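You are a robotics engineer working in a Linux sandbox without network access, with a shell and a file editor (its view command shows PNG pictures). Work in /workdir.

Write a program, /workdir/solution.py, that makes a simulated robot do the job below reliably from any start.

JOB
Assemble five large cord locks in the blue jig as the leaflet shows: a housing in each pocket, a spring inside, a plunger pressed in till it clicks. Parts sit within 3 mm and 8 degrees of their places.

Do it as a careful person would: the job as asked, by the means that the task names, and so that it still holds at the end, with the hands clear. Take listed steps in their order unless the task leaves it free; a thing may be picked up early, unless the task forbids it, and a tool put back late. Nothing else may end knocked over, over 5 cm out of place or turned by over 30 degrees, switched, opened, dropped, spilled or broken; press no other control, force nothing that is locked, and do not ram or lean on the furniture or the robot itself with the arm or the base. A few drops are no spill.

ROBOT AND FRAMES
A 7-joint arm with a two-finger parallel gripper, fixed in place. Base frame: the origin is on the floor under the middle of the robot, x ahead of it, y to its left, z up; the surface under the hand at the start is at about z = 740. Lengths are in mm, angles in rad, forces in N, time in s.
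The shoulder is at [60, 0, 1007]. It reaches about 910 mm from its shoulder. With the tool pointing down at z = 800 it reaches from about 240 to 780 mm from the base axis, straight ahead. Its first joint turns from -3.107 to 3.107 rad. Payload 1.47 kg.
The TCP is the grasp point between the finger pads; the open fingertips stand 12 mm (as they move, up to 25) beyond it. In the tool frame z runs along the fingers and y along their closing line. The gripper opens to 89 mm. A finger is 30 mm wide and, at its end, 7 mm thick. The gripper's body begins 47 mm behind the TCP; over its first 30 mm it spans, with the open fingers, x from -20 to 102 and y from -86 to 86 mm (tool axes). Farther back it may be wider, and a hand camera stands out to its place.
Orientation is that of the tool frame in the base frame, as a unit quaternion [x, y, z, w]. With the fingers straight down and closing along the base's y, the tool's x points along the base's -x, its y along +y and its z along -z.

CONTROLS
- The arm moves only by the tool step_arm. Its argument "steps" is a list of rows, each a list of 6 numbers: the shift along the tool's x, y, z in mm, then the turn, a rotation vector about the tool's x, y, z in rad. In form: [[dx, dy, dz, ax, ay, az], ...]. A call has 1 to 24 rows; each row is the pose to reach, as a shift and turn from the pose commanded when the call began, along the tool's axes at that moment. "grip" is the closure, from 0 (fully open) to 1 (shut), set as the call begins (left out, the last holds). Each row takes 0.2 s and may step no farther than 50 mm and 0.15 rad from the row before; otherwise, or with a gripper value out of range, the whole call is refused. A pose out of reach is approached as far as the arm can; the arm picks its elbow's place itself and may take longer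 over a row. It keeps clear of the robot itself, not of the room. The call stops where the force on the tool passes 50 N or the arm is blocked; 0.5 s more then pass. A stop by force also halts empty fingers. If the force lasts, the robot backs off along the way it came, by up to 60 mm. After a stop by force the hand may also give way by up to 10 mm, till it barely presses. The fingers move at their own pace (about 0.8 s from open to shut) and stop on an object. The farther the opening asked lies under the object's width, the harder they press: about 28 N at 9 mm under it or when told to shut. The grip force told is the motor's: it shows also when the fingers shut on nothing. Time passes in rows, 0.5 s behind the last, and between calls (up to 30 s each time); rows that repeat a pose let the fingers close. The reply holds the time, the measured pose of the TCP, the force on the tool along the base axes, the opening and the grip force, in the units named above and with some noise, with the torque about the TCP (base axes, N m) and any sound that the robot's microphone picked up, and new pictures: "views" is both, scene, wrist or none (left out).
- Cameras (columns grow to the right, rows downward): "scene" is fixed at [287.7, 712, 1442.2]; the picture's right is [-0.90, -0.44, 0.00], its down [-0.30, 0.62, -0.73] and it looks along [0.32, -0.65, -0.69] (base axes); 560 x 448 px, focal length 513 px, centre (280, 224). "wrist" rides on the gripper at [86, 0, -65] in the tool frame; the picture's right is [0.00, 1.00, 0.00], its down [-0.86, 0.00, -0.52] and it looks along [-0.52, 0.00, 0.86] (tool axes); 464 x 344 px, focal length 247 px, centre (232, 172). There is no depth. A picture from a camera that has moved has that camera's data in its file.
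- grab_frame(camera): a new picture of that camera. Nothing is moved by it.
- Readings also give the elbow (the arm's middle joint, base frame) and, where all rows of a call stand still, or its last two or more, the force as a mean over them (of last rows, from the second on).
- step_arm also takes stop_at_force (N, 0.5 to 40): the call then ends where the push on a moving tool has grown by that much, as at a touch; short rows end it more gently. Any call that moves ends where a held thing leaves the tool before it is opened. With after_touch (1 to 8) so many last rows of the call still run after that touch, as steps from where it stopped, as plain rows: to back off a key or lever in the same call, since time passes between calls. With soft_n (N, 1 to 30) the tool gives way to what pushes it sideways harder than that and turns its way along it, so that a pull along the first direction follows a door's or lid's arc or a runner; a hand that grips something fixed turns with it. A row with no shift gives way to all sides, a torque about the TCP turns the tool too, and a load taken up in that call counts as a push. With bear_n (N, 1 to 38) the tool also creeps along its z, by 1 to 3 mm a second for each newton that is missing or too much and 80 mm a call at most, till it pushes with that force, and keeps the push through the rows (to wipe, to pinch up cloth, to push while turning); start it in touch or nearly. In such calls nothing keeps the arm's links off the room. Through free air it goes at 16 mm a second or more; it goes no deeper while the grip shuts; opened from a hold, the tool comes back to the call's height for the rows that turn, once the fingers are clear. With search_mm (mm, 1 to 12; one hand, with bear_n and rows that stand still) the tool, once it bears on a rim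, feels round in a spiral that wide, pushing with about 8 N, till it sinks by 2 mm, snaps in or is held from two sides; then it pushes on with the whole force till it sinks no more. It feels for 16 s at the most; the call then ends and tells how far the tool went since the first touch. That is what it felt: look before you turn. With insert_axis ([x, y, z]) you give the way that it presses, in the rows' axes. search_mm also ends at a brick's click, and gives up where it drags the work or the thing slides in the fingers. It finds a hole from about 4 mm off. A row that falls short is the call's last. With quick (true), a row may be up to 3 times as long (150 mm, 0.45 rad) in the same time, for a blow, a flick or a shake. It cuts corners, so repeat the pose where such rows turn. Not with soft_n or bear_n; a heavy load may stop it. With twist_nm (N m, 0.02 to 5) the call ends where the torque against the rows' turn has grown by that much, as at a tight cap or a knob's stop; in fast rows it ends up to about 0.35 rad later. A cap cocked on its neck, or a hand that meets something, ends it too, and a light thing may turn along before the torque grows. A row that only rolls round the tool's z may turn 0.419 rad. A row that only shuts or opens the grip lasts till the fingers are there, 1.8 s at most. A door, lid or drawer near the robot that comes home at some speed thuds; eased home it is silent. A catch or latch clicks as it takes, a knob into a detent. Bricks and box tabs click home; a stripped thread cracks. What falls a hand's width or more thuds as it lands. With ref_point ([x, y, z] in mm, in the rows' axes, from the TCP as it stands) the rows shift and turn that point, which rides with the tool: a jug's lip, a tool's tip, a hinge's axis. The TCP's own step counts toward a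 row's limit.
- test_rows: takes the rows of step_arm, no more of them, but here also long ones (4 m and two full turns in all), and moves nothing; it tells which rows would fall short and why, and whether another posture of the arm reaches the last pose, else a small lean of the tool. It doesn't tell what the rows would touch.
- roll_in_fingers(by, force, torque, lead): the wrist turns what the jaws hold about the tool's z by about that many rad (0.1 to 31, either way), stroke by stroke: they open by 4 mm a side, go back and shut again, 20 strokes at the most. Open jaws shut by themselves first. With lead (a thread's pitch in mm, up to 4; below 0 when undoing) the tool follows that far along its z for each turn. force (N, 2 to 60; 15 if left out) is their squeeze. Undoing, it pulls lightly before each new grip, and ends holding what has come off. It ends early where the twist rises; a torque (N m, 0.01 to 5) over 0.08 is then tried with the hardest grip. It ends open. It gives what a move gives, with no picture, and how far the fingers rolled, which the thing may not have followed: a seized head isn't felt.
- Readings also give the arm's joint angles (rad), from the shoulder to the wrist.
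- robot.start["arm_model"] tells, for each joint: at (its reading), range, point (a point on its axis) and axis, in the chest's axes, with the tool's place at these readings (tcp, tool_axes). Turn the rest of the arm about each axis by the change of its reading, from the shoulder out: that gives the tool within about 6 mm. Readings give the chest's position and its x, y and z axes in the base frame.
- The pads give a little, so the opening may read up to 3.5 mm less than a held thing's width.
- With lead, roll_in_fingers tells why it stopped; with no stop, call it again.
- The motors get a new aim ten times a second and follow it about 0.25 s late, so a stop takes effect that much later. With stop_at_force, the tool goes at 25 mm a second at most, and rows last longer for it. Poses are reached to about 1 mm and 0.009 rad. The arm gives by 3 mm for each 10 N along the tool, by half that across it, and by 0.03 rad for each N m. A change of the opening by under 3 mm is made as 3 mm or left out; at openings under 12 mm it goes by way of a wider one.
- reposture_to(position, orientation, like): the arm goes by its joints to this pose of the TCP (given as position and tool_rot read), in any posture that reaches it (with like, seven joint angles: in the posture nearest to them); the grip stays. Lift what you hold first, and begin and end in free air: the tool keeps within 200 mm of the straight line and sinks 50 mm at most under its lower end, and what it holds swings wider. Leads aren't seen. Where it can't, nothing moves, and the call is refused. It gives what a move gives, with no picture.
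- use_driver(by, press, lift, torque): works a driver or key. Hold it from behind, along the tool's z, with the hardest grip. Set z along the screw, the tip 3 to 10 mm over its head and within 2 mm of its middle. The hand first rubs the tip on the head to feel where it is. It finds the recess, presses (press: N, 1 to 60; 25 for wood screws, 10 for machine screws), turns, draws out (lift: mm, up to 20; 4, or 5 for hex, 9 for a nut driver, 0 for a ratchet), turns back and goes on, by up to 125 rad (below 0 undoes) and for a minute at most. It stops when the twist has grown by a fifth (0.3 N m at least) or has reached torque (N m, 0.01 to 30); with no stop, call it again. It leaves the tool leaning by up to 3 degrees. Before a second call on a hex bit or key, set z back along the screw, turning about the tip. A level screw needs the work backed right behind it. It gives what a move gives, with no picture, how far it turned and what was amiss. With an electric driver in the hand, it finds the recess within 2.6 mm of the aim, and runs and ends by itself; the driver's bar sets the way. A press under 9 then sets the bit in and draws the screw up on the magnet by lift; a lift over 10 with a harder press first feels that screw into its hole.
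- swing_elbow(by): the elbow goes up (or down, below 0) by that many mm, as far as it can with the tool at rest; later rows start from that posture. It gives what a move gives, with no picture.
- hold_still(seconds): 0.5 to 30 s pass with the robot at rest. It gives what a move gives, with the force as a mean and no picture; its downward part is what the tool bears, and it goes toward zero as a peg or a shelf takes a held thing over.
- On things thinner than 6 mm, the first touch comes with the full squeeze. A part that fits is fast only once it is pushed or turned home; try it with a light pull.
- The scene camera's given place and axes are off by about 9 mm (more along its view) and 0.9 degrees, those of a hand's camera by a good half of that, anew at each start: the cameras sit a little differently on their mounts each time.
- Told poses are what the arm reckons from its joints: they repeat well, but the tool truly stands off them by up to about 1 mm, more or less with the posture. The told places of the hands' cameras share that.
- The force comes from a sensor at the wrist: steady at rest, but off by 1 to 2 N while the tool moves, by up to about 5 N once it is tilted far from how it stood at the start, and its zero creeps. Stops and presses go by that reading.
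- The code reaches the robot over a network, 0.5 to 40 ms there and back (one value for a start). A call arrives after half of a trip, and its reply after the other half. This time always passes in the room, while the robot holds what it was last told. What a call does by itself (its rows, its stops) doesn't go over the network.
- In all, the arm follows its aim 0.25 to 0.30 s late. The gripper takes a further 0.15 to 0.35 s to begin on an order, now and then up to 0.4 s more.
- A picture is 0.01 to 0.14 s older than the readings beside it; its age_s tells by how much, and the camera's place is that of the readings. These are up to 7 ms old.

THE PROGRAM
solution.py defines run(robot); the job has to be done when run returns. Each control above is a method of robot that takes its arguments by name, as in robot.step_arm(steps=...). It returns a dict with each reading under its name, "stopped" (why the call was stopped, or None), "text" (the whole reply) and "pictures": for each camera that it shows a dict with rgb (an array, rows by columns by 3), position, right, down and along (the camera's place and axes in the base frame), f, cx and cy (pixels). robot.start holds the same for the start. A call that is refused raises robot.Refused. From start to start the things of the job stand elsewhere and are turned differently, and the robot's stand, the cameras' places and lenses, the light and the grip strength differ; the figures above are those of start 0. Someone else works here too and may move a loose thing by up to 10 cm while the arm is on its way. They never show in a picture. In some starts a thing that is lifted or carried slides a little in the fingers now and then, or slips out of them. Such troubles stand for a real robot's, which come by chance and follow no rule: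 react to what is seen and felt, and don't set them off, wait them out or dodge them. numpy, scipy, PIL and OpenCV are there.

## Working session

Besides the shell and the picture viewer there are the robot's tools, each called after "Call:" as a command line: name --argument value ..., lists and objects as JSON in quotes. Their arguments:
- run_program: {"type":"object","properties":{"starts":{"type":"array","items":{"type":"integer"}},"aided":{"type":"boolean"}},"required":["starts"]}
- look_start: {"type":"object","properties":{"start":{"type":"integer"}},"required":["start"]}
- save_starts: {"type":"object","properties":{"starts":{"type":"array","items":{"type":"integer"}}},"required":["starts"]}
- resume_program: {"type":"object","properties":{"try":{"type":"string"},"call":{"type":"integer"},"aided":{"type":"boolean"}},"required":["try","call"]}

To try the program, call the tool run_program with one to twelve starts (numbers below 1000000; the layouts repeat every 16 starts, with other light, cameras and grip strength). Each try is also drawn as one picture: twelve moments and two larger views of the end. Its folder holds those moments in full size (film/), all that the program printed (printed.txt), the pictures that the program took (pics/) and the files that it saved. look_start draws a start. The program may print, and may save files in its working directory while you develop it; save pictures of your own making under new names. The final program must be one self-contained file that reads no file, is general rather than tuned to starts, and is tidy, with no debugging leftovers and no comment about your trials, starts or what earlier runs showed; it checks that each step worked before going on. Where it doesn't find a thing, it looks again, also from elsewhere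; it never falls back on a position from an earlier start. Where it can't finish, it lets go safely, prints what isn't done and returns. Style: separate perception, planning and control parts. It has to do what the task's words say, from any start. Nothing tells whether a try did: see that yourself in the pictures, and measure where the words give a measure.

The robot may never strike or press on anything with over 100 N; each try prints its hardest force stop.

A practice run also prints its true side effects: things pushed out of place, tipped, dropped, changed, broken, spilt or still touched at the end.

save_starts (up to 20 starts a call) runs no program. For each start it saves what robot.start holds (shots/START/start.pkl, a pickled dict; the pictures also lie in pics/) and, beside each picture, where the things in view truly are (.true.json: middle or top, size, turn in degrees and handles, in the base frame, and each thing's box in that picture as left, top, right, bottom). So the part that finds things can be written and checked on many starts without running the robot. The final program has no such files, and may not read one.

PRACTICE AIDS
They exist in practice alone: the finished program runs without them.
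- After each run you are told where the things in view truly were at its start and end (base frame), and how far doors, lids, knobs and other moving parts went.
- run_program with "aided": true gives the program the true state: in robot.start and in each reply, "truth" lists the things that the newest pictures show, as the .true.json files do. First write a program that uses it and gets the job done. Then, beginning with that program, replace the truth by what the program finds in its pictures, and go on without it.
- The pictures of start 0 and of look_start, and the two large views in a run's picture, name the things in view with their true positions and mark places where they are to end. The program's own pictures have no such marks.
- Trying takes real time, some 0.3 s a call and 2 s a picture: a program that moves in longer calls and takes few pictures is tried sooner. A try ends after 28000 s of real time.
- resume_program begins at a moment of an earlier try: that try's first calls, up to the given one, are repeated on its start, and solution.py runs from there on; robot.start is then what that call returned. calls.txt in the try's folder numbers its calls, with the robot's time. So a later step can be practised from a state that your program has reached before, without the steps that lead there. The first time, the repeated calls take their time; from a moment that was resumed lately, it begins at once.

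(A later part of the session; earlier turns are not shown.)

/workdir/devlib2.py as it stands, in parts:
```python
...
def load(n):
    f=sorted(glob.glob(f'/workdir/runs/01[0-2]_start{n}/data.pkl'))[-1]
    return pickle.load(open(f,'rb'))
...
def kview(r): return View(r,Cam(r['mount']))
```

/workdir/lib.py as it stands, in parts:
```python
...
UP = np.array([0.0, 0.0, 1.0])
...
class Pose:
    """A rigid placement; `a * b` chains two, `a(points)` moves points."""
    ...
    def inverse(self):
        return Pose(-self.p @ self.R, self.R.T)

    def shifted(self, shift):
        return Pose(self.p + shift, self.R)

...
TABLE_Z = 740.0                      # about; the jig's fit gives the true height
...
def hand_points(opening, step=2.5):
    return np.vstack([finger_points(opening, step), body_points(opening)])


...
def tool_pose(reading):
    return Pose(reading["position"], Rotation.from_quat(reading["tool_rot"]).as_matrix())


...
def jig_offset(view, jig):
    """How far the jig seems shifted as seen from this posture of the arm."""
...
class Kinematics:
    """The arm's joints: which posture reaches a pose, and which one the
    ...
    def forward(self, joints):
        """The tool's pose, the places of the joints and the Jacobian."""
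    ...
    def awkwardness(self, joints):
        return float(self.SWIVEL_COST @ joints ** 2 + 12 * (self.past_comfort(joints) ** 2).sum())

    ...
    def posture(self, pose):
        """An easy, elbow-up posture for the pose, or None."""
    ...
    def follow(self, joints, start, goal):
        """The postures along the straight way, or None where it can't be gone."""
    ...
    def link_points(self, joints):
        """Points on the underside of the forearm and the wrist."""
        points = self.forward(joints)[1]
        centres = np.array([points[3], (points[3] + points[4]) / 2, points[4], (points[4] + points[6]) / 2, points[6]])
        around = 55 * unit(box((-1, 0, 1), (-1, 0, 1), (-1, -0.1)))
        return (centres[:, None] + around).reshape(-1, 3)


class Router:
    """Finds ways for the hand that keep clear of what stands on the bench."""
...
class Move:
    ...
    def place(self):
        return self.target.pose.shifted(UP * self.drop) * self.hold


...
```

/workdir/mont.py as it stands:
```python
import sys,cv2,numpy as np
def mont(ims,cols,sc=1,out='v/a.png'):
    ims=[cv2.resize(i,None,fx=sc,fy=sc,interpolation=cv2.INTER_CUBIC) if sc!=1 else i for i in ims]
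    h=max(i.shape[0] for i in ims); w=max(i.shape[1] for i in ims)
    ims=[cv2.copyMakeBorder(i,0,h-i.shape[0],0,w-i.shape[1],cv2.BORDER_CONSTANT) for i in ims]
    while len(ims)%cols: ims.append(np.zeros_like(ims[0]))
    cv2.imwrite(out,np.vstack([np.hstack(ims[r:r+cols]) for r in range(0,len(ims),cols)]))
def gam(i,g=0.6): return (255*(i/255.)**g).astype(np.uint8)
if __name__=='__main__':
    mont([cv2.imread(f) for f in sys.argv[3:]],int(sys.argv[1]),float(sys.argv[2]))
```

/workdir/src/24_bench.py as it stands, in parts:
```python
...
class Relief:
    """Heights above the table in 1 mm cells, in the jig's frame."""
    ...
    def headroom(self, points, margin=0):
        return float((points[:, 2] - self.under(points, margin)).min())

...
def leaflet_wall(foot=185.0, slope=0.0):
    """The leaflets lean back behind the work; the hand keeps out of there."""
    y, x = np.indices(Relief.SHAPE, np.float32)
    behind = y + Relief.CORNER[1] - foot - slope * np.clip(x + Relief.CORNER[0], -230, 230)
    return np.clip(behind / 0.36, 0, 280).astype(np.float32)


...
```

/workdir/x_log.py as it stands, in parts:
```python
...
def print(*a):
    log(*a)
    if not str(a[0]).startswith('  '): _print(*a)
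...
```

```bash
cd /workdir && grep -E "truth (lift|hand)|slipped|near|lower| grip" runs/014_start3/log.txt | cut -c1-150 | head -70
```

```text
   108 grip 17.90 miss [0.35,-0.05,0.29,-0.0,-0.0,0.0]
   109    truth lift [0.1,0.29,-0.86] tool [-0.14,-0.27,0.86] tilt 0 yaw -46.00 exp 0.12
   117    truth hand [-0.64,0.24,-0.76] tool [0.24,-0.64,0.76] tilt 0 yaw 90.00 exp 0.32
   125 lower True short 0.23 push [0.14,0.15,0.3] at [-0.05,0.63,0.23]
   146 grip 17.90 miss [0.2,-0.23,-0.72,-0.0,0.0,0.0]
   148    truth lift [-0.24,0.26,-0.81] tool [-0.34,-0.08,0.81] tilt 0 yaw 146.00 exp 0.15
   155    truth hand [0.59,0.18,-0.21] tool [0.18,0.59,0.21] tilt 0 yaw -90.00 exp 0.09
   164 lower True short 1.28 push [-0.28,0.03,0.28] at [-0.32,0.07,1.28]
   192 grip 17.90 miss [-0.27,0.23,-0.35,0.0,0.0,-0.01]
   194    truth lift [-0.51,-0.25,-0.5] tool [0.18,0.54,0.51] tilt 0 yaw -82.00 exp 0.40
   202    truth hand [0.5,-0.17,-0.6] tool [-0.17,0.5,0.6] tilt 0 yaw 89.00 exp 0.09
   210 lower True short 0.89 push [-0.28,0.14,0.32] at [-0.29,0.26,0.99]
   237 grip 17.90 miss [-0.16,0.07,-0.42,0.0,0.0,0.0]
   239    truth lift [-0.14,0.36,-0.16] tool [0.28,-0.26,0.16] tilt 0 yaw 67.00 exp 0.18
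   241 housing: it slipped out of the fingers; looking again
   250 near ((plunger [494.9,145.15,745.0] 0.97) (housing [456.56,56.96,758.61] 0.95) (spring [568.34,55.97,749.64] 0.73))
   269 grip 17.90 miss [-0.04,0.2,-0.19,-0.01,0.0,-0.0]
   271    truth lift [0.47,-0.47,-0.68] tool [-0.26,0.62,0.68] tilt 0 yaw 68.00 exp 0.49
   275    truth hand [0.34,0.09,0.02] tool [0.09,0.34,-0.02] tilt 0 yaw 90.00 exp 0.18
   284 lower True short 0.55 push [-0.15,-0.13,0.57] at [0.3,-0.16,0.55]
   308 grip 17.90 miss [-0.42,-0.15,0.15,0.0,-0.0,0.0]
   310    truth lift [-0.46,-0.01,-0.61] tool [-0.31,0.19,0.67] tilt 0 yaw -23.00 exp 0.11
   315    truth hand [-0.14,0.58,-0.88] tool [-0.43,0.14,0.96] tilt 0 yaw -90.00 exp 0.28
   326 lower True short 2.31 push [-0.16,0.04,0.64] at [0.11,0.55,2.31]
   345 grip 8.80 miss [-0.14,0.35,-0.48,-0.0,0.0,-0.0]
   347    truth lift [0.17,-0.04,-1.74] tool [0.17,0.06,1.74] tilt 1 yaw 2.00 exp 0.06
   352    truth hand [-0.56,-0.04,-2.04] tool [-0.03,-0.56,2.04] tilt 1 yaw 83.00 exp 0.14
   360 lower False short -0.47 push [-0.02,0.38,2.85] at [-0.33,-0.02,-0.47]
   379 grip 8.80 miss [-0.08,0.19,-0.4,-0.0,0.0,0.0]
   380    truth lift [0.59,0.73,0.09] tool [0.87,-0.34,-0.09] tilt 0 yaw -6.00 exp 0.13
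   385    truth hand [-0.02,0.05,-0.51] tool [0.06,-0.02,0.51] tilt 1 yaw 54.00 exp 0.14
   393 lower False short -0.35 push [-0.62,-0.23,3.46] at [-0.82,0.25,-0.35]
   413 grip 8.80 miss [0.06,0.18,0.17,0.0,-0.0,-0.0]
   414    truth lift [0.08,-0.14,-0.92] tool [-0.17,0.17,0.9] tilt 0 yaw -66.00 exp 0.01
   421    truth hand [-0.3,-0.22,-0.53] tool [-0.31,-0.3,0.48] tilt 0 yaw -8.00 exp 0.09
   428 lower False short -1.00 push [-0.84,-0.5,3.57] at [0.48,0.4,-1.0]
   449 grip 8.80 miss [-0.07,0.23,-0.28,0.0,-0.0,-0.0]
   451    truth lift [0.85,-0.18,-0.82] tool [0.84,0.18,0.82] tilt 0 yaw 97.00 exp 0.08
   456 spring: it slipped out of the fingers; looking again
   465 near ((plunger [706.26,-28.99,744.93] 0.97) (spring [608.78,33.53,749.63] 0.60))
   480 grip 8.50 miss [-0.02,-0.03,-0.25,0.0,0.0,0.01]
   482    truth lift [0.7,-0.34,-0.96] tool [0.69,0.36,0.95] tilt 1 yaw -159.00 exp 0.42
   487    truth hand [0.27,0.37,-0.7] tool [0.37,0.28,0.7] tilt 1 yaw -70.00 exp 0.22
   495 lower False short -0.60 push [-1.03,0.09,3.68] at [-0.48,0.39,-0.6]
   514 grip 8.80 miss [0.46,-0.04,-0.12,0.0,0.01,0.01]
   516    truth lift [0.12,-0.33,-0.95] tool [0.31,0.18,0.95] tilt 1 yaw 88.00 exp 0.07
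   520    truth hand [0.11,-0.12,-0.75] tool [0.12,-0.11,0.75] tilt 1 yaw 38.00 exp 0.16
   528 lower False short -0.83 push [-0.12,-0.49,2.99] at [0.2,0.01,-0.83]
   552 grip 13.70 miss [0.37,0.32,0.05,-0.0,-0.0,0.0]
   553    truth lift [0.63,0.48,-0.46] tool [0.18,-0.77,0.46] tilt 90 yaw -130.00 exp 89.98
   562 lower True short 0.08 push [-0.24,0.08,0.31] at [-0.43,0.97,0.08]
   586 grip 13.70 miss [0.08,-0.45,-0.21,-0.0,-0.0,-0.0]
   588    truth lift [-0.08,-0.89,-0.42] tool [-0.48,-0.19,0.85] tilt 90 yaw -173.00 exp 90.07
   595    truth hand [0.12,-0.04,-0.47] tool [-0.32,0.04,0.37] tilt 1 yaw 90.00 exp 0.30
   604 lower True short 1.78 push [-0.25,-0.07,0.53] at [0.51,0.11,1.88]
   650 grip 13.70 miss [-0.08,-0.04,-0.49,-0.0,-0.0,0.0]
   652    truth lift [0.36,-0.43,-0.05] tool [0.35,0.11,0.42] tilt 90 yaw -129.00 exp 89.90
   671 near ((plunger [494.66,145.13,744.94] 0.93))
   695 grip 13.70 miss [-0.28,0.0,0.04,0.0,-0.0,0.0]
   697    truth lift [-0.35,-0.12,-0.29] tool [-0.35,0.31,0.06] tilt 90 yaw -129.00 exp 89.99
   704    truth hand [0.51,0.06,-0.21] tool [-0.21,0.06,0.51] tilt 1 yaw 90.00 exp 0.18
   713 lower True short -0.31 push [-0.65,-0.14,0.7] at [0.0,0.05,-0.21]
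   756 grip 13.70 miss [-0.42,-0.04,-0.47,-0.0,0.0,-0.0]
   757    truth lift [-0.5,-0.26,-0.78] tool [-0.51,-0.23,0.78] tilt 90 yaw 142.00 exp 90.01
   766 lower True short 1.10 push [-0.15,-0.27,0.34] at [-0.5,0.14,1.1]
   791 grip 13.70 miss [-0.03,0.26,-0.18,-0.0,-0.0,0.0]
   792    truth lift [0.11,-0.02,-1.1] tool [-0.88,-0.1,0.67] tilt 90 yaw -169.00 exp 90.00
   814 near ((plunger [499.5,89.99,744.94] 0.95))
   834 grip 13.70 miss [-0.02,-0.2,0.05,0.0,0.0,-0.0]
   836    truth lift [0.52,-0.48,-0.54] tool [-0.11,-0.42,0.78] tilt 90 yaw -168.00 exp 90.02
```

```bash
cd /workdir && for s in 1 2 3 4; do echo "== $s"; grep -E " plunger [0-9N]|no way" runs/014_start$s/log.txt | cut -c1-130 | head -14; done; cat > t_route.py <<'E'
from devlib2 import *
import sys
run=sys.argv[1]; n=int(run.split('start')[1])%16
K=pickle.load(open(run+'/kept.pkl','rb')); D=load(n); k=Kinematics(D['start']); ro=Router(k)
cnt=0
for i,r in enumerate(K):
    if r['tag']=='lift' and r['what']['kind']=='plunger' and (i+1==len(K) or K[i+1]['tag']!='hand') and r['what']['target'][0][2]>770:
        w=r['what']; jig=Pose(*r['jig']); hold=Pose(*w['hold']); place=Pose(*w['target']).shifted(UP*w['drop'])*hold
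        rel=Relief(jig,np.maximum(leaflet_wall(200),40)); load_=hand_points(13.7,6)
        goal=place.shifted(UP*28-30*jig.R[:,1]); q=np.array(r['joint angles']); start=tool_pose(r)
        end=k.posture(place); print(i,'q',q,'end',end,k.awkwardness(end))
        f=k.follow(end,place,goal); print('   then->goal',None if f is None else f[-1]); end=(f or [end])[-1]
        for h in (110,120,140,180,240,320):
            first,second=(p.shifted(UP*max(0,TABLE_Z+h-p.p[2])) for p in (start,goal))
            rise=k.follow(q,start,first); back=k.follow(end,goal,second)
            s='   %d rise %s back %s'%(h,rise is not None,back is not None)
            if rise and back:
                sweep=np.linspace(rise[-1],back[-1],30); s+=' room %.0f %s'%(min(rel.headroom(np.vstack([k.forward(j)[0](load_),k.link_points(j)]),8) for j in sweep),back[-1])
            print(s)
        cnt+=1
        if cnt>=2: break
E
for s in 1 2 3; do python3 t_route.py runs/014_start$s; done
```

```text
== 1
   486 plunger 0 [546.67,197.93,745.54] 0.91 STAGE sq13.7 gap5.0 t-0 y-73 -> t-0 y0 tip[0.0,-2.0,1.0] drop0.0 cost1.23
   516 plunger 0 [450.37,228.92,745.48] 0.95 SEAT sq13.7 gap5.0 t-40 y-0 -> t50 y-30 tip[0.0,7.0,1.0] drop3.2 cost1.16
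   572 plunger 1 [682.07,335.79,745.54] 0.78 STAGE SKEW30.8 gap5.0 t10 y-4 -> t10 y-45 tip[-8.0,-1.0,0.0] drop0.0 cost2.13
   603 plunger 1 [589.62,312.23,745.58] 0.90 STAGE sq13.7 gap5.0 t-0 y-63 -> t-0 y45 tip[0.0,-2.0,1.0] drop0.0 cost1.19
   636 plunger 1 [490.56,138.93,745.49] 0.94 SEAT sq13.7 gap5.0 t-40 y44 -> t50 y-26 tip[0.0,7.0,1.0] drop3.2 cost1.13
   696 plunger 2 [695.37,182.34,745.44] 0.86 STAGE sq13.7 gap5.0 t-0 y53 -> t0 y-90 tip[0.0,-2.0,1.0] drop0.0 cost1.27
   731 plunger 2 [490.74,139.1,745.48] 0.92 SEAT sq13.7 gap5.0 t-35 y88 -> t55 y-22 tip[-0.0,6.0,1.0] drop4.1 cost1.15
   791 plunger 3 [755.98,80.74,745.51] 0.88 STAGE sq13.7 gap5.0 t-0 y50 -> t-0 y-46 tip[0.0,-0.0,-15.0] drop0.0 cost1.21
   828 plunger 3 [489.95,138.38,745.48] 0.86 SEAT sq13.7 gap5.0 t-35 y-43 -> t55 y-18 tip[-0.0,6.0,1.0] drop4.1 cost0.99
   858 plunger: no way there; looking again
   872 plunger 3 [450.89,228.06,745.42] 0.98 SEAT sq13.7 gap5.0 t-40 y43 -> t50 y-18 tip[0.0,7.0,1.0] drop1.8 cost0.97
   966 plunger 4 [490.0,138.3,745.41] 0.88 SEAT sq13.7 gap5.0 t-40 y-43 -> t50 y-14 tip[0.0,7.0,1.0] drop1.8 cost0.95
   991 plunger: no way there; looking again
  1004 plunger 4 [489.88,137.6,745.41] 0.88 SEAT sq13.7 gap5.0 t-40 y-43 -> t50 y-14 tip[0.0,7.0,1.0] drop1.8 cost0.95
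== 2
   477 plunger 0 [532.15,131.33,745.15] 0.92 STAGE sq13.7 gap5.0 t-0 y68 -> t0 y45 tip[0.0,-2.0,2.0] drop0.0 cost1.23
   510 plunger 0 [469.42,179.92,745.2] 0.93 SEAT sq13.7 gap5.0 t-40 y44 -> t50 y-28 tip[-0.0,7.0,1.0] drop3.2 cost1.16
   582 plunger 1 [632.65,226.84,744.9] 0.74 STAGE sq13.7 gap5.0 t-0 y-45 -> t0 y90 tip[0.0,3.0,-3.0] drop0.0 cost1.34
   619 plunger 1 [487.57,286.6,745.04] 0.88 SEAT sq13.7 gap5.0 t-35 y-34 -> t55 y-24 tip[0.0,6.0,1.0] drop4.1 cost1.08
   644 plunger: no way there; looking again
   656 plunger 1 [487.54,286.51,745.13] 0.89 SEAT sq13.7 gap5.0 t-30 y-32 -> t60 y-24 tip[0.0,5.0,3.0] drop4.6 cost1.07
   713 plunger 2 [469.79,180.07,745.16] 0.92 SEAT sq13.7 gap5.0 t-35 y-88 -> t55 y-20 tip[0.0,-6.0,1.0] drop4.1 cost1.10
   737 plunger: no way there; looking again
   751 plunger 2 [469.87,179.3,745.14] 0.91 SEAT sq13.7 gap5.0 t-40 y-88 -> t50 y-20 tip[-0.0,7.0,1.0] drop1.8 cost1.09
   776 plunger: no way there; looking again
   790 plunger 2 [469.77,179.28,745.1] 0.91 SEAT sq13.7 gap5.0 t-40 y-87 -> t50 y-20 tip[-0.0,7.0,1.0] drop1.8 cost1.09
   812 plunger 2 [512.19,148.82,745.15] 0.89 SEAT sq13.7 gap5.0 t-40 y-82 -> t50 y-20 tip[0.0,-7.0,1.0] drop1.8 cost1.06
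   843 plunger: no way there; looking again
   857 plunger 2 [513.2,148.84,745.16] 0.91 SEAT sq13.7 gap5.0 t-35 y-82 -> t55 y-20 tip[-0.0,6.0,1.0] drop4.1 cost1.08
== 3
   537 plunger 0 [706.75,-29.34,744.92] 0.75 STAGE sq13.7 gap5.0 t-0 y-37 -> t-0 y-90 tip[-0.0,-2.0,2.0] drop0.0 cost1.21
   570 plunger 0 [511.26,60.64,744.98] 0.90 SEAT sq13.7 gap5.0 t-35 y88 -> t55 y-17 tip[-0.0,6.0,1.0] drop4.1 cost1.09
   632 plunger 1 [495.04,145.84,744.99] 0.92 SEAT sq13.7 gap5.0 t45 y-59 -> t-45 y167 tip[-0.0,8.0,1.0] drop1.9 cost2.10
   660 plunger: no way there; looking again
   674 plunger 1 [494.79,145.25,744.93] 0.97 SEAT sq13.7 gap5.0 t45 y-59 -> t-45 y167 tip[0.0,8.0,1.0] drop1.9 cost2.10
   742 plunger 2 [695.43,-82.81,744.82] 0.86 STAGE sq13.7 gap5.0 t0 y59 -> t0 y90 tip[0.0,-2.0,2.0] drop0.0 cost2.20
   774 plunger 2 [499.75,89.88,744.98] 0.92 SEAT sq13.7 gap5.0 t55 y-93 -> t-35 y172 tip[-0.0,10.0,1.0] drop0.5 cost2.07
   803 plunger: no way there; looking again
   817 plunger 2 [499.53,90.06,744.94] 0.92 SEAT sq13.7 gap5.0 t55 y-93 -> t-35 y172 tip[0.0,10.0,1.0] drop0.5 cost2.07
   845 plunger: no way there; looking again
   862 plunger 2 [499.66,89.83,744.88] 0.92 SEAT sq13.7 gap5.0 t55 y-93 -> t-35 y172 tip[0.0,10.0,1.0] drop0.5 cost2.07
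   891 plunger: no way there; looking again
   906 plunger 2 [499.24,90.1,744.99] 0.90 SEAT sq13.7 gap5.0 t55 y-93 -> t-35 y172 tip[0.0,9.0,1.0] drop0.5 cost2.07
   936 plunger: no way there; looking again
== 4
   533 plunger 0 [588.52,164.54,745.1] 0.80 STAGE sq13.7 gap5.0 t-0 y-19 -> t-0 y-90 tip[0.0,-2.0,2.0] drop0.0 cost1.40
   570 plunger 0 [440.16,240.8,745.15] 0.97 STAGE sq13.7 gap5.0 t0 y90 -> t0 y0 tip[0.0,-2.0,2.0] drop0.0 cost1.27
   601 plunger 0 [440.33,240.54,745.15] 0.99 SEAT sq13.7 gap5.0 t-40 y0 -> t50 y-30 tip[-0.0,7.0,1.0] drop3.2 cost1.16
   658 plunger 1 [504.89,359.73,745.0] 0.99 STAGE sq13.7 gap5.0 t0 y-52 -> t-0 y0 tip[-0.0,-2.0,1.0] drop0.0 cost1.16
   691 plunger 1 [439.8,240.64,745.16] 0.98 SEAT sq13.7 gap5.0 t-40 y0 -> t50 y-26 tip[0.0,7.0,1.0] drop3.2 cost1.11
   750 plunger 2 [803.02,380.45,745.05] 0.87 SEAT sq13.7 gap5.0 t45 y29 -> t-45 y158 tip[-0.0,8.0,1.0] drop1.9 cost1.78
   780 plunger: no way there; looking again
   794 plunger 2 [802.43,381.18,745.09] 0.88 SEAT sq13.7 gap5.0 t45 y29 -> t-45 y158 tip[-0.0,8.0,1.0] drop1.9 cost1.78
   880 plunger 3 [503.91,26.02,745.0] 0.82 STAGE sq13.7 gap5.0 t0 y-54 -> t-0 y0 tip[0.0,-2.0,1.0] drop0.0 cost1.02
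   914 plunger 3 [439.75,239.68,745.16] 0.99 SEAT sq13.7 gap5.0 t-35 y0 -> t55 y-18 tip[0.0,6.0,1.0] drop4.1 cost0.98
   977 plunger 4 [826.31,46.13,745.17] 0.88 STAGE SKEW30.8 gap5.0 t45 y-4 -> t45 y91 tip[10.0,7.0,0.0] drop0.0 cost2.75
  1016 plunger 4 [440.01,239.73,745.15] 0.98 SEAT sq13.7 gap5.0 t-40 y0 -> t50 y-14 tip[-0.0,7.0,1.0] drop3.2 cost0.95
63 q [ 0.2   0.61 -0.08  1.74  0.38  1.35  0.4 ] end [ 0.68  0.68 -0.14  2.29  0.6  -0.77 -0.02] 0.14470087193917908
   then->goal [ 0.73  0.56 -0.14  2.41  0.66 -0.77 -0.06]
   110 rise True back True room -37 [ 0.76  0.48 -0.16  2.42  0.71 -0.72 -0.12]
   120 rise True back True room -25 [ 0.77  0.45 -0.17  2.42  0.74 -0.7  -0.15]
   140 rise True back True room -2 [ 0.81  0.39 -0.19  2.42  0.8  -0.66 -0.22]
   180 rise True back True room 51 [ 0.89  0.28 -0.25  2.39  0.98 -0.58 -0.42]
   240 rise True back True room 148 [ 1.    0.17 -0.33  2.26  1.41 -0.51 -0.9 ]
   320 rise True back True room 247 [ 0.97  0.09 -0.31  1.97  2.   -0.56 -1.61]
69 q [ 0.17  0.68 -0.08  1.63  0.39  1.47  0.38] end [ 0.53  0.59 -0.11  2.36  0.48 -0.68 -0.04] 0.09110144716795396
   then->goal [ 0.58  0.46 -0.11  2.48  0.54 -0.67 -0.08]
   110 rise True back True room -36 [ 0.62  0.38 -0.14  2.49  0.6  -0.61 -0.14]
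   120 rise True back True room -24 [ 0.64  0.35 -0.15  2.49  0.64 -0.59 -0.18]
   140 rise True back True room 1 [ 0.68  0.29 -0.19  2.49  0.72 -0.54 -0.26]
   180 rise True back True room 58 [ 0.81  0.19 -0.28  2.44  0.99 -0.45 -0.54]
   240 rise True back True room 160 [ 0.95  0.1  -0.39  2.21  1.73 -0.41 -1.32]
   320 rise True back True room 249 [ 0.83  0.05 -0.33  1.89  2.35 -0.54 -2.07]
49 q [ 0.53  0.87 -0.12  1.28  0.34  1.57  0.34] end [ 1.27  0.75 -0.59  2.4   0.59 -0.64  0.33] 0.4706422165873304
   then->goal [ 1.4   0.63 -0.65  2.51  0.69 -0.63  0.25]
   110 rise True back True room -62 [ 1.47  0.56 -0.71  2.51  0.75 -0.58  0.17]
   120 rise True back True room -51 [ 1.51  0.54 -0.75  2.52  0.78 -0.56  0.13]
   140 rise True back True room -27 [ 1.59  0.49 -0.82  2.51  0.85 -0.51  0.04]
   180 rise True back True room 21 [ 1.81  0.44 -1.04  2.48  1.06 -0.41 -0.2 ]
   240 rise True back True room 3 [ 2.2   0.8  -1.55  2.41  1.4   0.06 -0.41]
   320 rise False back True
55 q [0.04 0.36 0.1  2.18 0.71 0.93 0.77] end [ 0.78  0.63 -0.18  2.46  0.6  -0.85  0.06] 0.1585755727909082
   then->goal [ 0.84  0.5  -0.17  2.57  0.68 -0.84  0.02]
   110 rise True back True room -31 [ 0.87  0.41 -0.19  2.58  0.74 -0.79 -0.06]
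   120 rise True back True room -20 [ 0.89  0.38 -0.2   2.58  0.77 -0.77 -0.09]
   140 rise True back True room 4 [ 0.92  0.31 -0.22  2.58  0.84 -0.73 -0.18]
   180 rise True back True room 57 [ 0.98  0.18 -0.25  2.55  1.03 -0.65 -0.41]
   240 rise True back True room 156 [ 1.04  0.04 -0.27  2.42  1.41 -0.61 -0.86]
   320 rise True back True room 251 [ 1.04 -0.06 -0.27  2.16  1.88 -0.65 -1.46]
51 q [ 0.51  0.26  0.11  2.4  -1.36  0.8   2.46] end [ 0.89  0.61 -0.64  2.39 -0.04 -0.49 -2.63] 0.6205699290310028
   then->goal [ 1.04  0.48 -0.75  2.52  0.02 -0.47 -2.69]
   110 rise True back True room -35 [ 1.12  0.41 -0.82  2.53  0.05 -0.4  -2.75]
   120 rise True back True room -25 [ 1.16  0.38 -0.86  2.53  0.07 -0.38 -2.77]
   140 rise True back True room -6 [ 1.27  0.33 -0.96  2.53  0.12 -0.32 -2.83]
   180 rise True back False
   240 rise True back False
   320 rise True back False
59 q [ 0.77  0.56 -0.15  2.02 -0.83  1.22  2.56] end [ 0.54  0.45 -0.43  2.35 -0.28 -0.24 -2.65] 0.44411347842155946
   then->goal [ 0.7   0.31 -0.57  2.47 -0.25 -0.2  -2.68]
   110 rise True back True room -20 [ 0.75  0.24 -0.63  2.48 -0.25 -0.14 -2.7 ]
   120 rise True back True room -8 [ 0.8   0.21 -0.67  2.48 -0.25 -0.11 -2.7 ]
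   140 rise True back True room 15 [ 0.9   0.16 -0.77  2.47 -0.28 -0.05 -2.7 ]
   180 rise True back True room 72 [ 1.12  0.03 -1.01  2.43 -0.48  0.1  -2.56]
   240 rise True back True room 155 [ 1.14 -0.18 -0.98  2.35 -0.68  0.35 -2.45]
   320 rise True back True room 244 [ 1.14 -0.34 -0.89  2.21 -0.67  0.63 -2.5 ]
```

```bash
cd /workdir && cat > t_slide.py <<'E'
from devlib2 import *
import sys
for run in sys.argv[1:]:
    K=pickle.load(open(run+'/kept.pkl','rb')); out=[]
    for i,r in enumerate(K):
        if r['tag'] in('lift','hand') and r.get('truth'):
            w=r['what']; P=tool_pose(r)*Pose(*w['hold']).inverse()
            T=[t for t in r['truth'] if t['name']=='large '+w['kind']]
            if not T: continue
            t=min(T,key=lambda t:np.linalg.norm(t['centre']-P.p)); d=t['centre']-P.p+(0,0,0.55)
            dt=t['tilt']-math.degrees(math.acos(min(1,P.R[2,2])))
            if np.linalg.norm(d)>1.5 or abs(dt)>2.5: print(run[-8:],i,r['tag'],w['kind'],'base',d,'tool',d@tool_pose(r).R,'dtilt %.0f'%dt)
E
python3 t_slide.py runs/014_start*; grep -h "lower" runs/014_start[124]/log.txt | awk '{printf "%s ",$5}'; echo; grep -h "ring" runs/014_start*/log.txt | awk '$3>0.1{printf "%s%s ",$3,$4}'; echo;  grep -h "ring" runs/014_start*/log.txt | awk '$3<=0.1{printf "%s%s ",$3,$6}'; echo; grep -h "housing fit" runs/014_start*/log.txt | awk '{printf "%s ",$5}'; echo; grep -h "press touch" runs/014_start*/log.txt | awk '{printf "%s ",$5}'; echo; grep -h " stop \| jig \|pick touch" runs/014_start*/log.txt | cut -c1-200; grep -B2 -A3 "gone" runs/014_start[24]/log.txt | cut -c1-220; python3 -c "
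import json;print([ (t['name'],t.get('centre'),t.get('yaw')) for t in json.load(open('shots/4/pics/000_scene.true.json')) if 'hold' in t['name']])" 2>&1 | tail -1
```

```text
4_start1 9 lift housing base [-0.66  1.4  -0.71] tool [-1.54  0.11  0.71] dtilt 1
4_start1 10 hand housing base [ 0.    1.7  -0.61] tool [ 1.7  -0.01  0.62] dtilt 0
4_start1 14 hand housing base [-0.01  1.82 -0.01] tool [ 1.82 -0.01  0.01] dtilt -0
4_start1 22 hand spring base [-0.74  1.76 -0.97] tool [ 1.74 -0.74  0.99] dtilt 1
4_start1 26 hand spring base [-1.14  1.16  0.07] tool [ 1.16 -1.15 -0.08] dtilt -0
4_start1 29 lift spring base [-0.89  2.16 -0.9 ] tool [ 0.08 -2.33  0.93] dtilt 1
4_start1 30 hand spring base [-0.17  1.71 -0.91] tool [ 1.52 -0.17  1.2 ] dtilt 1
4_start1 37 lift spring base [-0.31  1.48 -0.05] tool [ 0.83 -1.14  0.54] dtilt 1
4_start1 44 hand plunger base [-0.47  1.56 -0.46] tool [-0.66 -1.56 -0.07] dtilt -0
4_start1 52 hand plunger base [-0.51  1.63 -0.09] tool [-0.4  -1.64 -0.34] dtilt -0
4_start1 55 lift plunger base [-0.98  1.47 -0.74] tool [ 1.01 -1.45  0.74] dtilt 0
4_start1 58 hand plunger base [-0.01  1.51  0.1 ] tool [ 0.07 -1.51 -0.06] dtilt -0
4_start1 77 lift plunger base [-0.33  1.95 -0.22] tool [-0.75 -1.6   0.91] dtilt 0
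4_start1 79 lift plunger base [ 0.05  1.45 -0.48] tool [-0.15 -1.33  0.75] dtilt -0
4_start2 52 hand plunger base [0.19 1.43 1.4 ] tool [ 1.31 -1.43 -0.53] dtilt -0
4_start2 94 lift plunger base [1.08 1.38 0.46] tool [-0.92 -1.55  0.17] dtilt 0
4_start3 24 hand spring base [-0.56 -0.04 -1.49] tool [-0.03 -0.56  1.49] dtilt 1
4_start4 60 hand plunger base [ 1.5  -1.34  0.57] tool [-1.46 -1.34  0.66] dtilt 1
0.13 0.94 0.43 0.03 0.96 -0.76 -0.89 -0.87 -1.04 -1.38 -0.30 0.56 0.04 0.23 0.28 -0.09 0.12 -0.11 10.57 10.37 11.17 11.47 -0.23 0.17 -0.39 0.46 0.43 -1.87 -1.29 -1.78 -1.48 -0.49 -1.59 0.11 -0.58 -0.33 -0.06 0.09 0.30 0.66 0.49 0.22 -1.26 -1.81 -1.09 -1.03 -1.51 -0.87 -0.07 0.11 0.42 -0.38 -0.20 10.30 10.40 -0.70 -0.62 0.74 0.31 -0.08 
0.69[-0.3,0.0] 1[500.66,317.98,750.09] 0.72[0.3,0.3] 2[706.39,307.12,750.14] 0.80[-0.0,1.2] 3[722.46,363.54,750.14] 0.73[-0.6,0.6] 4[784.38,316.13,750.1] 0.83[-0.3,0.6] 0.77[-0.0,-0.6] 1[568.87,322.22,749.79] 0.67[-0.0,0.9] 2[481.35,365.42,749.8] 0.76[-0.0,0.3] 3[708.39,-4.63,749.83] 0.66[-0.3,0.0] 4[757.45,8.46,749.83] 0.66[-0.6,-0.3] 0.51[-0.0,0.3] 1[516.57,204.63,749.59] 0.78[-0.3,1.5] 2[775.95,212.27,749.64] 0.87[0.6,0.0] 3[488.43,-80.73,749.62] itslipped 3[609.1,33.53,749.63] 0.74[-0.3,0.3] 4[631.86,-125.56,749.61] 0.85[-0.0,-0.3] 0.72[-0.6,0.3] 1[537.64,272.99,749.78] 0.51[-0.0,-1.2] 2[539.61,243.16,749.75] 0.81[-0.0,-0.9] 3[757.1,295.77,749.75] 0.66[0.3,-0.3] 4[775.11,278.76,745.18] 4[439.4,239.79,749.8] 0.72[-0.0,-0.6] 
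0SEAT -0.01[0.41,0.53,0.6] -0.03[0.41,0.54,0.62] -0.03[0.4,0.56,0.65] -0.02[0.36,0.54,0.61] 0SEAT -0.00[0.4,0.52,0.57] -0.01[0.36,0.51,0.56] ((plunger(housing 0SEAT ((plunger(spring -0.00[0.39,0.5,0.55] 0.00[0.34,0.48,0.53] -0.00[0.32,0.47,0.53] ((housing(plunger ((plunger(spring 0SEAT -0.00[0.38,0.5,0.52] -0.01[0.39,0.51,0.54] -0.01[0.37,0.51,0.55] -0.01[0.36,0.5,0.54] -0.01[0.36,0.48,0.53] 
0.38 0.38 0.39 0.30 0.39 0.53 0.44 0.58 0.52 0.65 0.39 0.41 0.39 0.39 0.42 0.44 0.40 0.41 0.43 0.35 
[0.77,0.21,0.67] [0.9,-0.19,0.67] [0.44,0.21,0.67] [0.07,0.21,0.57] [0.02,0.36,0.46] [0.55,-0.24,0.46] [0.51,0.14,0.77] [0.05,0.04,0.47] [0.47,-0.16,0.67] [0.63,0.39,0.3] [0.66,-0.21,0.5] [0.69,0.59,0.5] [0.31,-0.11,0.4] [0.84,-0.01,0.5] 
    26 jig [640.36,228.39,741.13] 0.96 [79.14,0.75,-63.67]
    23 jig [589.83,179.44,740.84] 0.96 [85.75,-4.12,-66.84]
   142 pick touch 0.19
    24 jig [639.81,79.96,740.63] 0.96 [78.43,5.44,-55.45]
   241 stop stopped in row 3: the held thing left the tool; the commanded pose is now the measured one [71.4,-10.91,0.7,-0.0,-0.0,0.18]
   456 stop stopped in row 1: the held thing left the tool; the commanded pose is now the measured one [-0.36,0.34,0.31,0.0,0.0,-0.0]
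  1203 stop stopped in row 1: the held thing left the tool; the commanded pose is now the measured one [0.2,0.0,-9.9,-0.0,-0.0,0.0]
    28 jig [640.01,230.41,740.8] 0.95 [84.01,0.93,-66.87]
runs/014_start2/log.txt-   790 plunger 2 [469.77,179.28,745.1] 0.91 SEAT sq13.7 gap5.0 t-40 y-87 -> t50 y-20 tip[-0.0,7.0,1.0] drop1.8 cost1.09
runs/014_start2/log.txt-   798    truth hover [43.23,-30.28,-0.1] tool [34.79,-27.07,-29.04] tilt 90 yaw 24.00 exp 89.99
runs/014_start2/log.txt:   798 plunger: it is gone from its place; looking again
runs/014_start2/log.txt-   809 near ((plunger [512.19,148.77,745.14] 0.91))
runs/014_start2/log.txt-   812 plunger 2 [512.19,148.82,745.15] 0.89 SEAT sq13.7 gap5.0 t-40 y-82 -> t50 y-20 tip[0.0,-7.0,1.0] drop1.8 cost1.06
runs/014_start2/log.txt-   819    truth hover [0.81,0.18,-0.15] tool [0.22,-0.82,0.01] tilt 90 yaw 24.00 exp 89.98
--
runs/014_start4/log.txt-   157 lower True short 0.30 push [-0.28,-0.13,0.51] at [0.12,0.22,0.3]
runs/014_start4/log.txt-   164    housing fit [0.48,-0.56,-0.02,0.0,-0.0,0.0] 0.40
runs/014_start4/log.txt:   166 housing: it is gone from its place; looking again
runs/014_start4/log.txt-   175 near ((housing [731.83,127.33,758.83] 1.02) (plunger [588.36,164.3,745.11] 0.95) (spring [593.15,200.23,749.78] 0.68) (housing [676.06,142.46,758.8] 0.51))
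runs/014_start4/log.txt-   186 housing 2 [500.72,138.16,758.63] 0.94 SEAT sq17.9 gap5.0 t-0 y48 -> t0 y68 tip[0.0,0.0,-1.0] drop0.0 cost0.05
runs/014_start4/log.txt-   191    truth hover [0.28,-0.16,-0.63] tool [-0.03,0.33,0.63] tilt 0 yaw -114.00 exp 0.10
--
runs/014_start4/log.txt-   249 lower True short 0.49 push [-0.11,0.1,0.59] at [0.03,-0.11,0.49]
runs/014_start4/log.txt-   256    housing fit [-0.16,-0.56,-0.03,0.0,0.0,-0.0] 0.43
runs/014_start4/log.txt:   258 housing: it is gone from its place; looking again
runs/014_start4/log.txt-   265 near ((plunger [588.45,164.23,745.09] 0.93) (spring [593.16,200.08,749.77] 0.79) (housing [676.06,142.47,758.79] 0.52))
runs/014_start4/log.txt-   277 housing 4 [676.34,142.39,758.72] 0.54 SEAT sq17.9 gap5.0 t-0 y-51 -> t-0 y77 tip[-0.0,0.0,5.0] drop0.0 cost0.18
runs/014_start4/log.txt-   287    truth hover [-0.34,-0.39,-0.72] tool [-0.03,0.52,0.72] tilt 0 yaw -38.00 exp 0.19
TypeError: string indices must be integers, not 'str'
```

```bash
cd /workdir && ls runs/014_start4/pics | head -5; ls runs/014_start4/pics | wc -l; awk '$2>163 && $2<178' runs/014_start4/calls.txt | tr '\n' ';'; cat runs/014_start4/pics/$(ls runs/014_start4/pics | grep json | head -3 | tail -1) | head -c 700
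```

```text
000_scene.json
000_scene.png
000_wrist.json
000_wrist.png
004_wrist.json
258
91 163.6 s step_arm;92 165.1 s step_arm;93 165.9 s step_arm;94 167.4 s step_arm;95 169.5 s step_arm;96 171.0 s step_arm;97 172.2 s step_arm;98 172.9 s step_arm;99 174.2 s step_arm;100 174.9 s step_arm;{"position": [608.9, 244.1, 960.3], "right": [-0.0055, -1.0, 0.0007], "down": [-0.9994, 0.0054, -0.033], "along": [0.033, -0.0009, -0.9995], "f": 247.4, "cx": 232.0, "cy": 172.0, "age_s": 0.027}
```

```bash
cd /workdir && ls runs/014_start4/pics | grep png | awk -F_ '$1>=90 && $1<=106' | tr '\n' ' '; python3 mont.py 2 1.5 $(ls runs/014_start4/pics/*.png | awk -F'[/_]' '$5>=92 && $5<=102')
```

```text
095_wrist.png 099_wrist.png 
```

View /workdir/v/a.png

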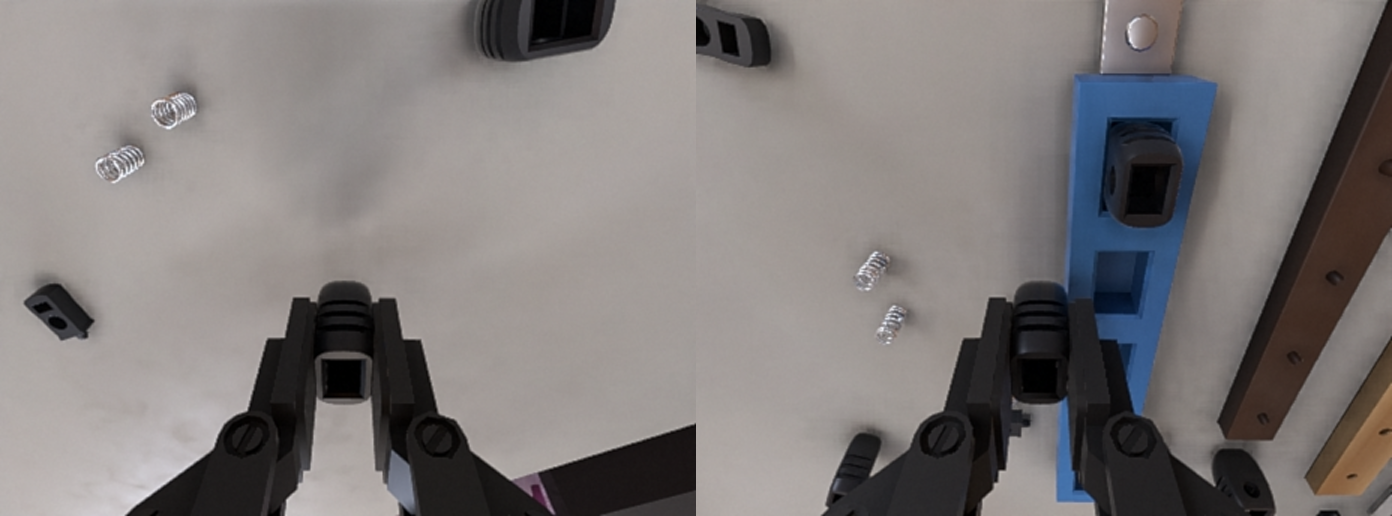

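```bash
cd /workdir && df -h . | tail -1; python3 - <<'E'
import json,glob,numpy as np,cv2
from mont import mont,gam
ims=[]
for f in sorted(glob.glob('runs/014_start4/pics/*wrist.json')):
    j=json.load(open(f)); p=np.array(j['position'])
    if np.linalg.norm(p[:2]-(690,170))<45 and 890<p[2]<935 and len(ims)<4:
        print(f,p); im=cv2.imread(f.replace('json','png')); ims.append(gam(im,0.7))
mont(ims,2,1.5)
E
```

```text
/dev/vda        252G  2.8G   79G   4% /
runs/014_start4/pics/014_wrist.json [699.6 184.2 910. ]
runs/014_start4/pics/113_wrist.json [695.  185.2 912.1]
runs/014_start4/pics/181_wrist.json [695.5 185.4 912.6]
runs/014_start4/pics/191_wrist.json [695.1 185.  912.8]
```

View /workdir/v/a.png

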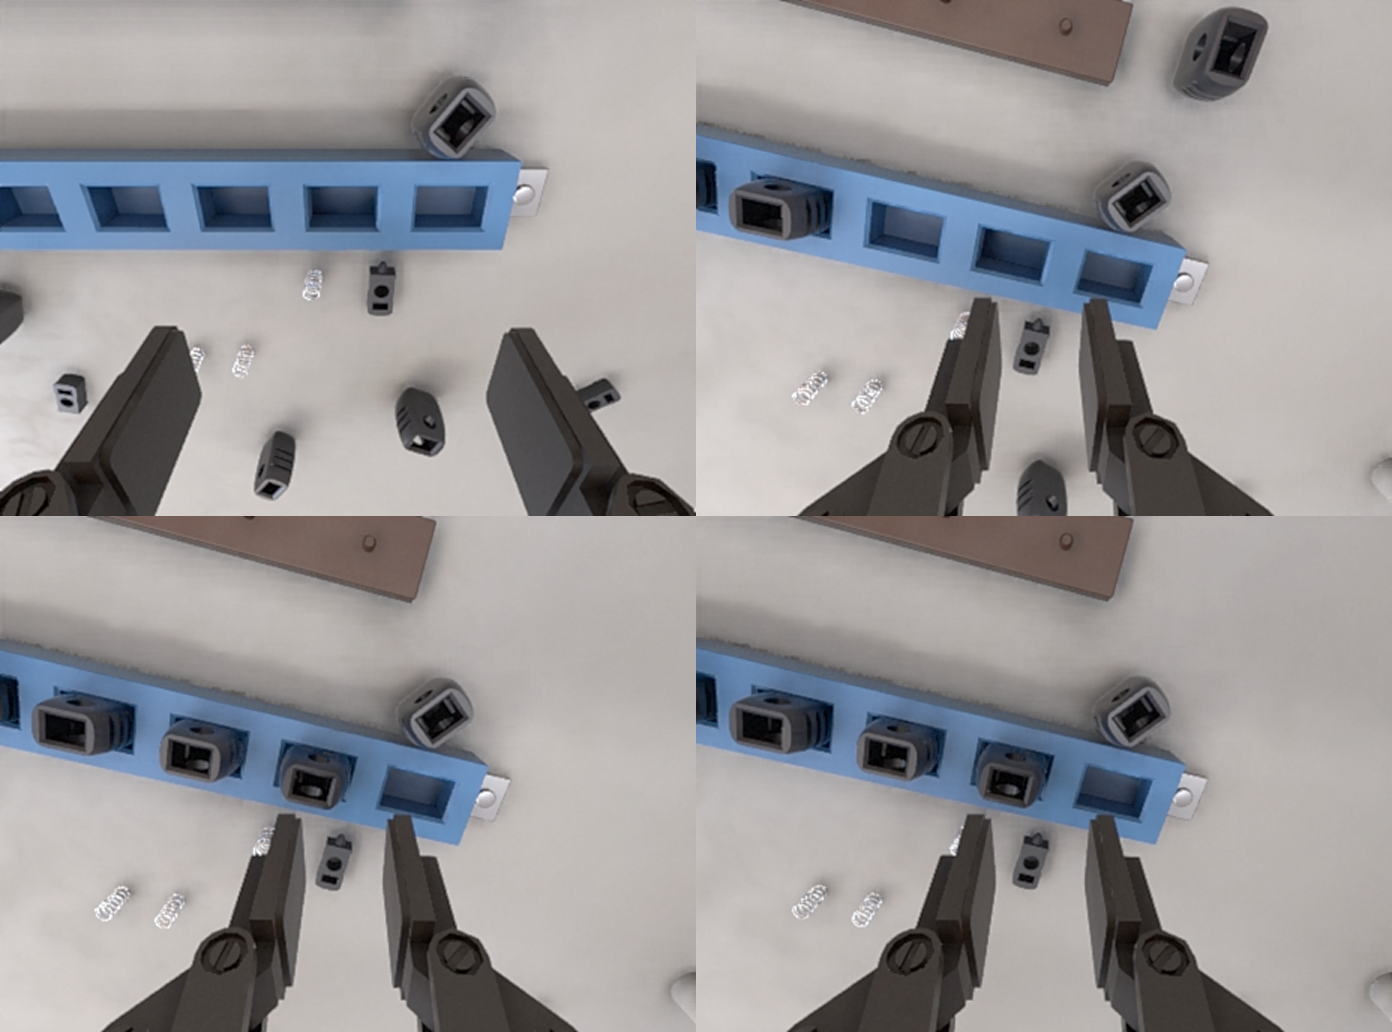

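```bash
cd /workdir && grep -B7 -A5 "short 10.57" runs/014_start1/log.txt | cut -c1-170; grep -B7 -A3 "short 10.30" runs/014_start4/log.txt | cut -c1-170; cat > t_off.py <<'E'
from devlib2 import *
import sys
for run in sys.argv[1:]:
    K=pickle.load(open(run+'/kept.pkl','rb')); D=load(int(run.split('start')[1])%16)
    for i,r in enumerate(K):
        if r['tag']=='hand' and r['what']['kind']=='plunger':
            w=r['what']; P=tool_pose(r)*Pose(*w['hold']).inverse(); jig=Pose(*r['jig'])
            T=[t for t in r['truth'] if t['name']=='large plunger']; t=min(T,key=lambda t:np.linalg.norm(t['centre']-P.p))
            H=[t for t in r['truth'] if t['name']=='large housing']; h=min(H,key=lambda t:np.linalg.norm(t['centre']-w['target'][0]))
            print(run[-8:],i,'part',(t['centre']-P.p)[:2],'housing',(h['centre']-w['target'][0])[:2],'yaw',t['yaw'],h['yaw'],'tilt',t['tilt'],'jigoff',jig_offset(kview(r),jig))
E
python3 t_off.py runs/014_start*
```

```text
   867 near ((plunger [489.83,138.2,745.41] 1.00) (plunger [450.92,227.42,745.41] 0.95))
   872 plunger 3 [450.89,228.06,745.42] 0.98 SEAT sq13.7 gap5.0 t-40 y43 -> t50 y-18 tip[0.0,7.0,1.0] drop1.8 cost0.97
   879    truth hover [0.11,0.94,-0.42] tool [0.98,-0.14,-0.27] tilt 90 yaw 165.00 exp 90.04
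   879 refit [0.0,0.0,0.0,0.0,0.0,0.0] 1.02
   887 grip 13.60 miss [0.33,0.71,0.12,-0.0,-0.0,-0.01]
   889    truth lift [-0.75,0.28,-0.96] tool [0.67,-0.8,0.69] tilt 90 yaw 166.00 exp 90.21
   897    truth hand [-0.54,0.97,-0.29] tool [-0.58,-0.96,-0.23] tilt 1 yaw 90.00 exp 0.15
   904 lower True short 10.57 push [-0.3,-0.14,-0.15] at [0.38,0.78,11.07]
   914 lower True short 10.37 push [-0.35,-0.06,0.48] at [-0.62,1.28,10.37]
   921 lower True short 11.17 push [0.15,0.34,0.73] at [0.68,-1.12,11.17]
   932 lower True short 11.47 push [-0.04,0.08,0.41] at [2.48,0.28,11.47]
   940 lower True short -0.23 push [-0.14,-0.22,0.8] at [-1.82,-0.42,-0.23]
   947    ring -0.02 [-1.5,1.2] head [0.36,0.54,0.61]
   789 near ((plunger [802.38,381.08,745.1] 0.89))
   794 plunger 2 [802.43,381.18,745.09] 0.88 SEAT sq13.7 gap5.0 t45 y29 -> t-45 y158 tip[-0.0,8.0,1.0] drop1.9 cost1.78
   804    truth hover [0.57,-1.18,-0.09] tool [-0.53,1.13,-0.39] tilt 90 yaw -34.00 exp 90.00
   804 refit [0.0,0.0,0.0,-0.0,0.0,0.0] 0.79
   814 grip 13.60 miss [-0.43,0.25,-0.24,-0.0,0.0,-0.0]
   815    truth lift [-0.71,-0.53,-0.64] tool [-1.05,-0.29,-0.14] tilt 90 yaw -34.00 exp 90.19
   824    truth hand [1.5,-1.34,0.02] tool [-1.07,-1.34,1.05] tilt 1 yaw 89.00 exp 0.10
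   831 lower True short 10.30 push [0.02,0.01,0.85] at [-0.32,0.41,10.4]
   842 lower True short 10.40 push [0.01,0.16,0.79] at [-0.42,0.91,10.7]
   850 lower True short -0.70 push [-0.5,0.04,0.66] at [-0.32,-0.69,-0.6]
   860    ring -0.01 [-1.2,-1.2] head [0.37,0.51,0.55]
4_start1 44 part [-0.47  1.56] housing [-0.43  0.61] yaw 90.0 90.0 tilt 0 jigoff [-0.19  0.25  0.32]
4_start1 52 part [-0.51  1.63] housing [-0.4   0.61] yaw 91.0 -90.0 tilt 0 jigoff [ 0.04  0.11 -0.09]
4_start1 58 part [-0.01  1.51] housing [-0.36  1.61] yaw 91.0 90.0 tilt 0 jigoff [ 0.08  0.43 -0.07]
4_start1 66 part [-0.54  0.97] housing [-0.33  1.61] yaw 90.0 -90.0 tilt 1 jigoff [ 0.07  0.34 -0.31]
4_start2 44 part [0.24 0.36] housing [0.12 0.56] yaw 90.0 -90.0 tilt 0 jigoff [-0.26 -0.03  0.32]
4_start2 52 part [0.19 1.43] housing [0.15 0.56] yaw 91.0 90.0 tilt 0 jigoff [ 0.09 -0.08  0.08]
4_start3 48 part [ 0.12 -0.04] housing [0.31 0.04] yaw 90.0 90.0 tilt 1 jigoff [ 0.07 -0.02  0.16]
4_start3 54 part [0.51 0.06] housing [0.25 0.04] yaw 90.0 -90.0 tilt 1 jigoff [-0.19 -0.16 -0.17]
4_start3 96 part [ 1.28 -0.13] housing [0.07 0.04] yaw 91.0 -90.0 tilt 0 jigoff [-0.31  0.18 -0.25]
4_start4 48 part [ 1.   -0.81] housing [ 0.13 -0.41] yaw 89.0 90.0 tilt 0 jigoff [-0.04 -0.19  0.23]
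4_start4 54 part [ 0.65 -0.33] housing [ 0.06 -0.41] yaw 90.0 90.0 tilt 0 jigoff [-0.08 -0.12  0.32]
4_start4 60 part [ 1.5  -1.34] housing [-0.01 -0.41] yaw 89.0 -90.0 tilt 1 jigoff [-0.39 -0.1  -0.16]
4_start4 66 part [ 1.11 -0.4 ] housing [ 0.91 -1.41] yaw 90.0 90.0 tilt 0 jigoff [-0.39 -0.22  0.16]
4_start4 72 part [ 0.83 -0.51] housing [-0.16 -0.41] yaw 90.0 90.0 tilt 0 jigoff [-0.31 -0.1   0.31]
```

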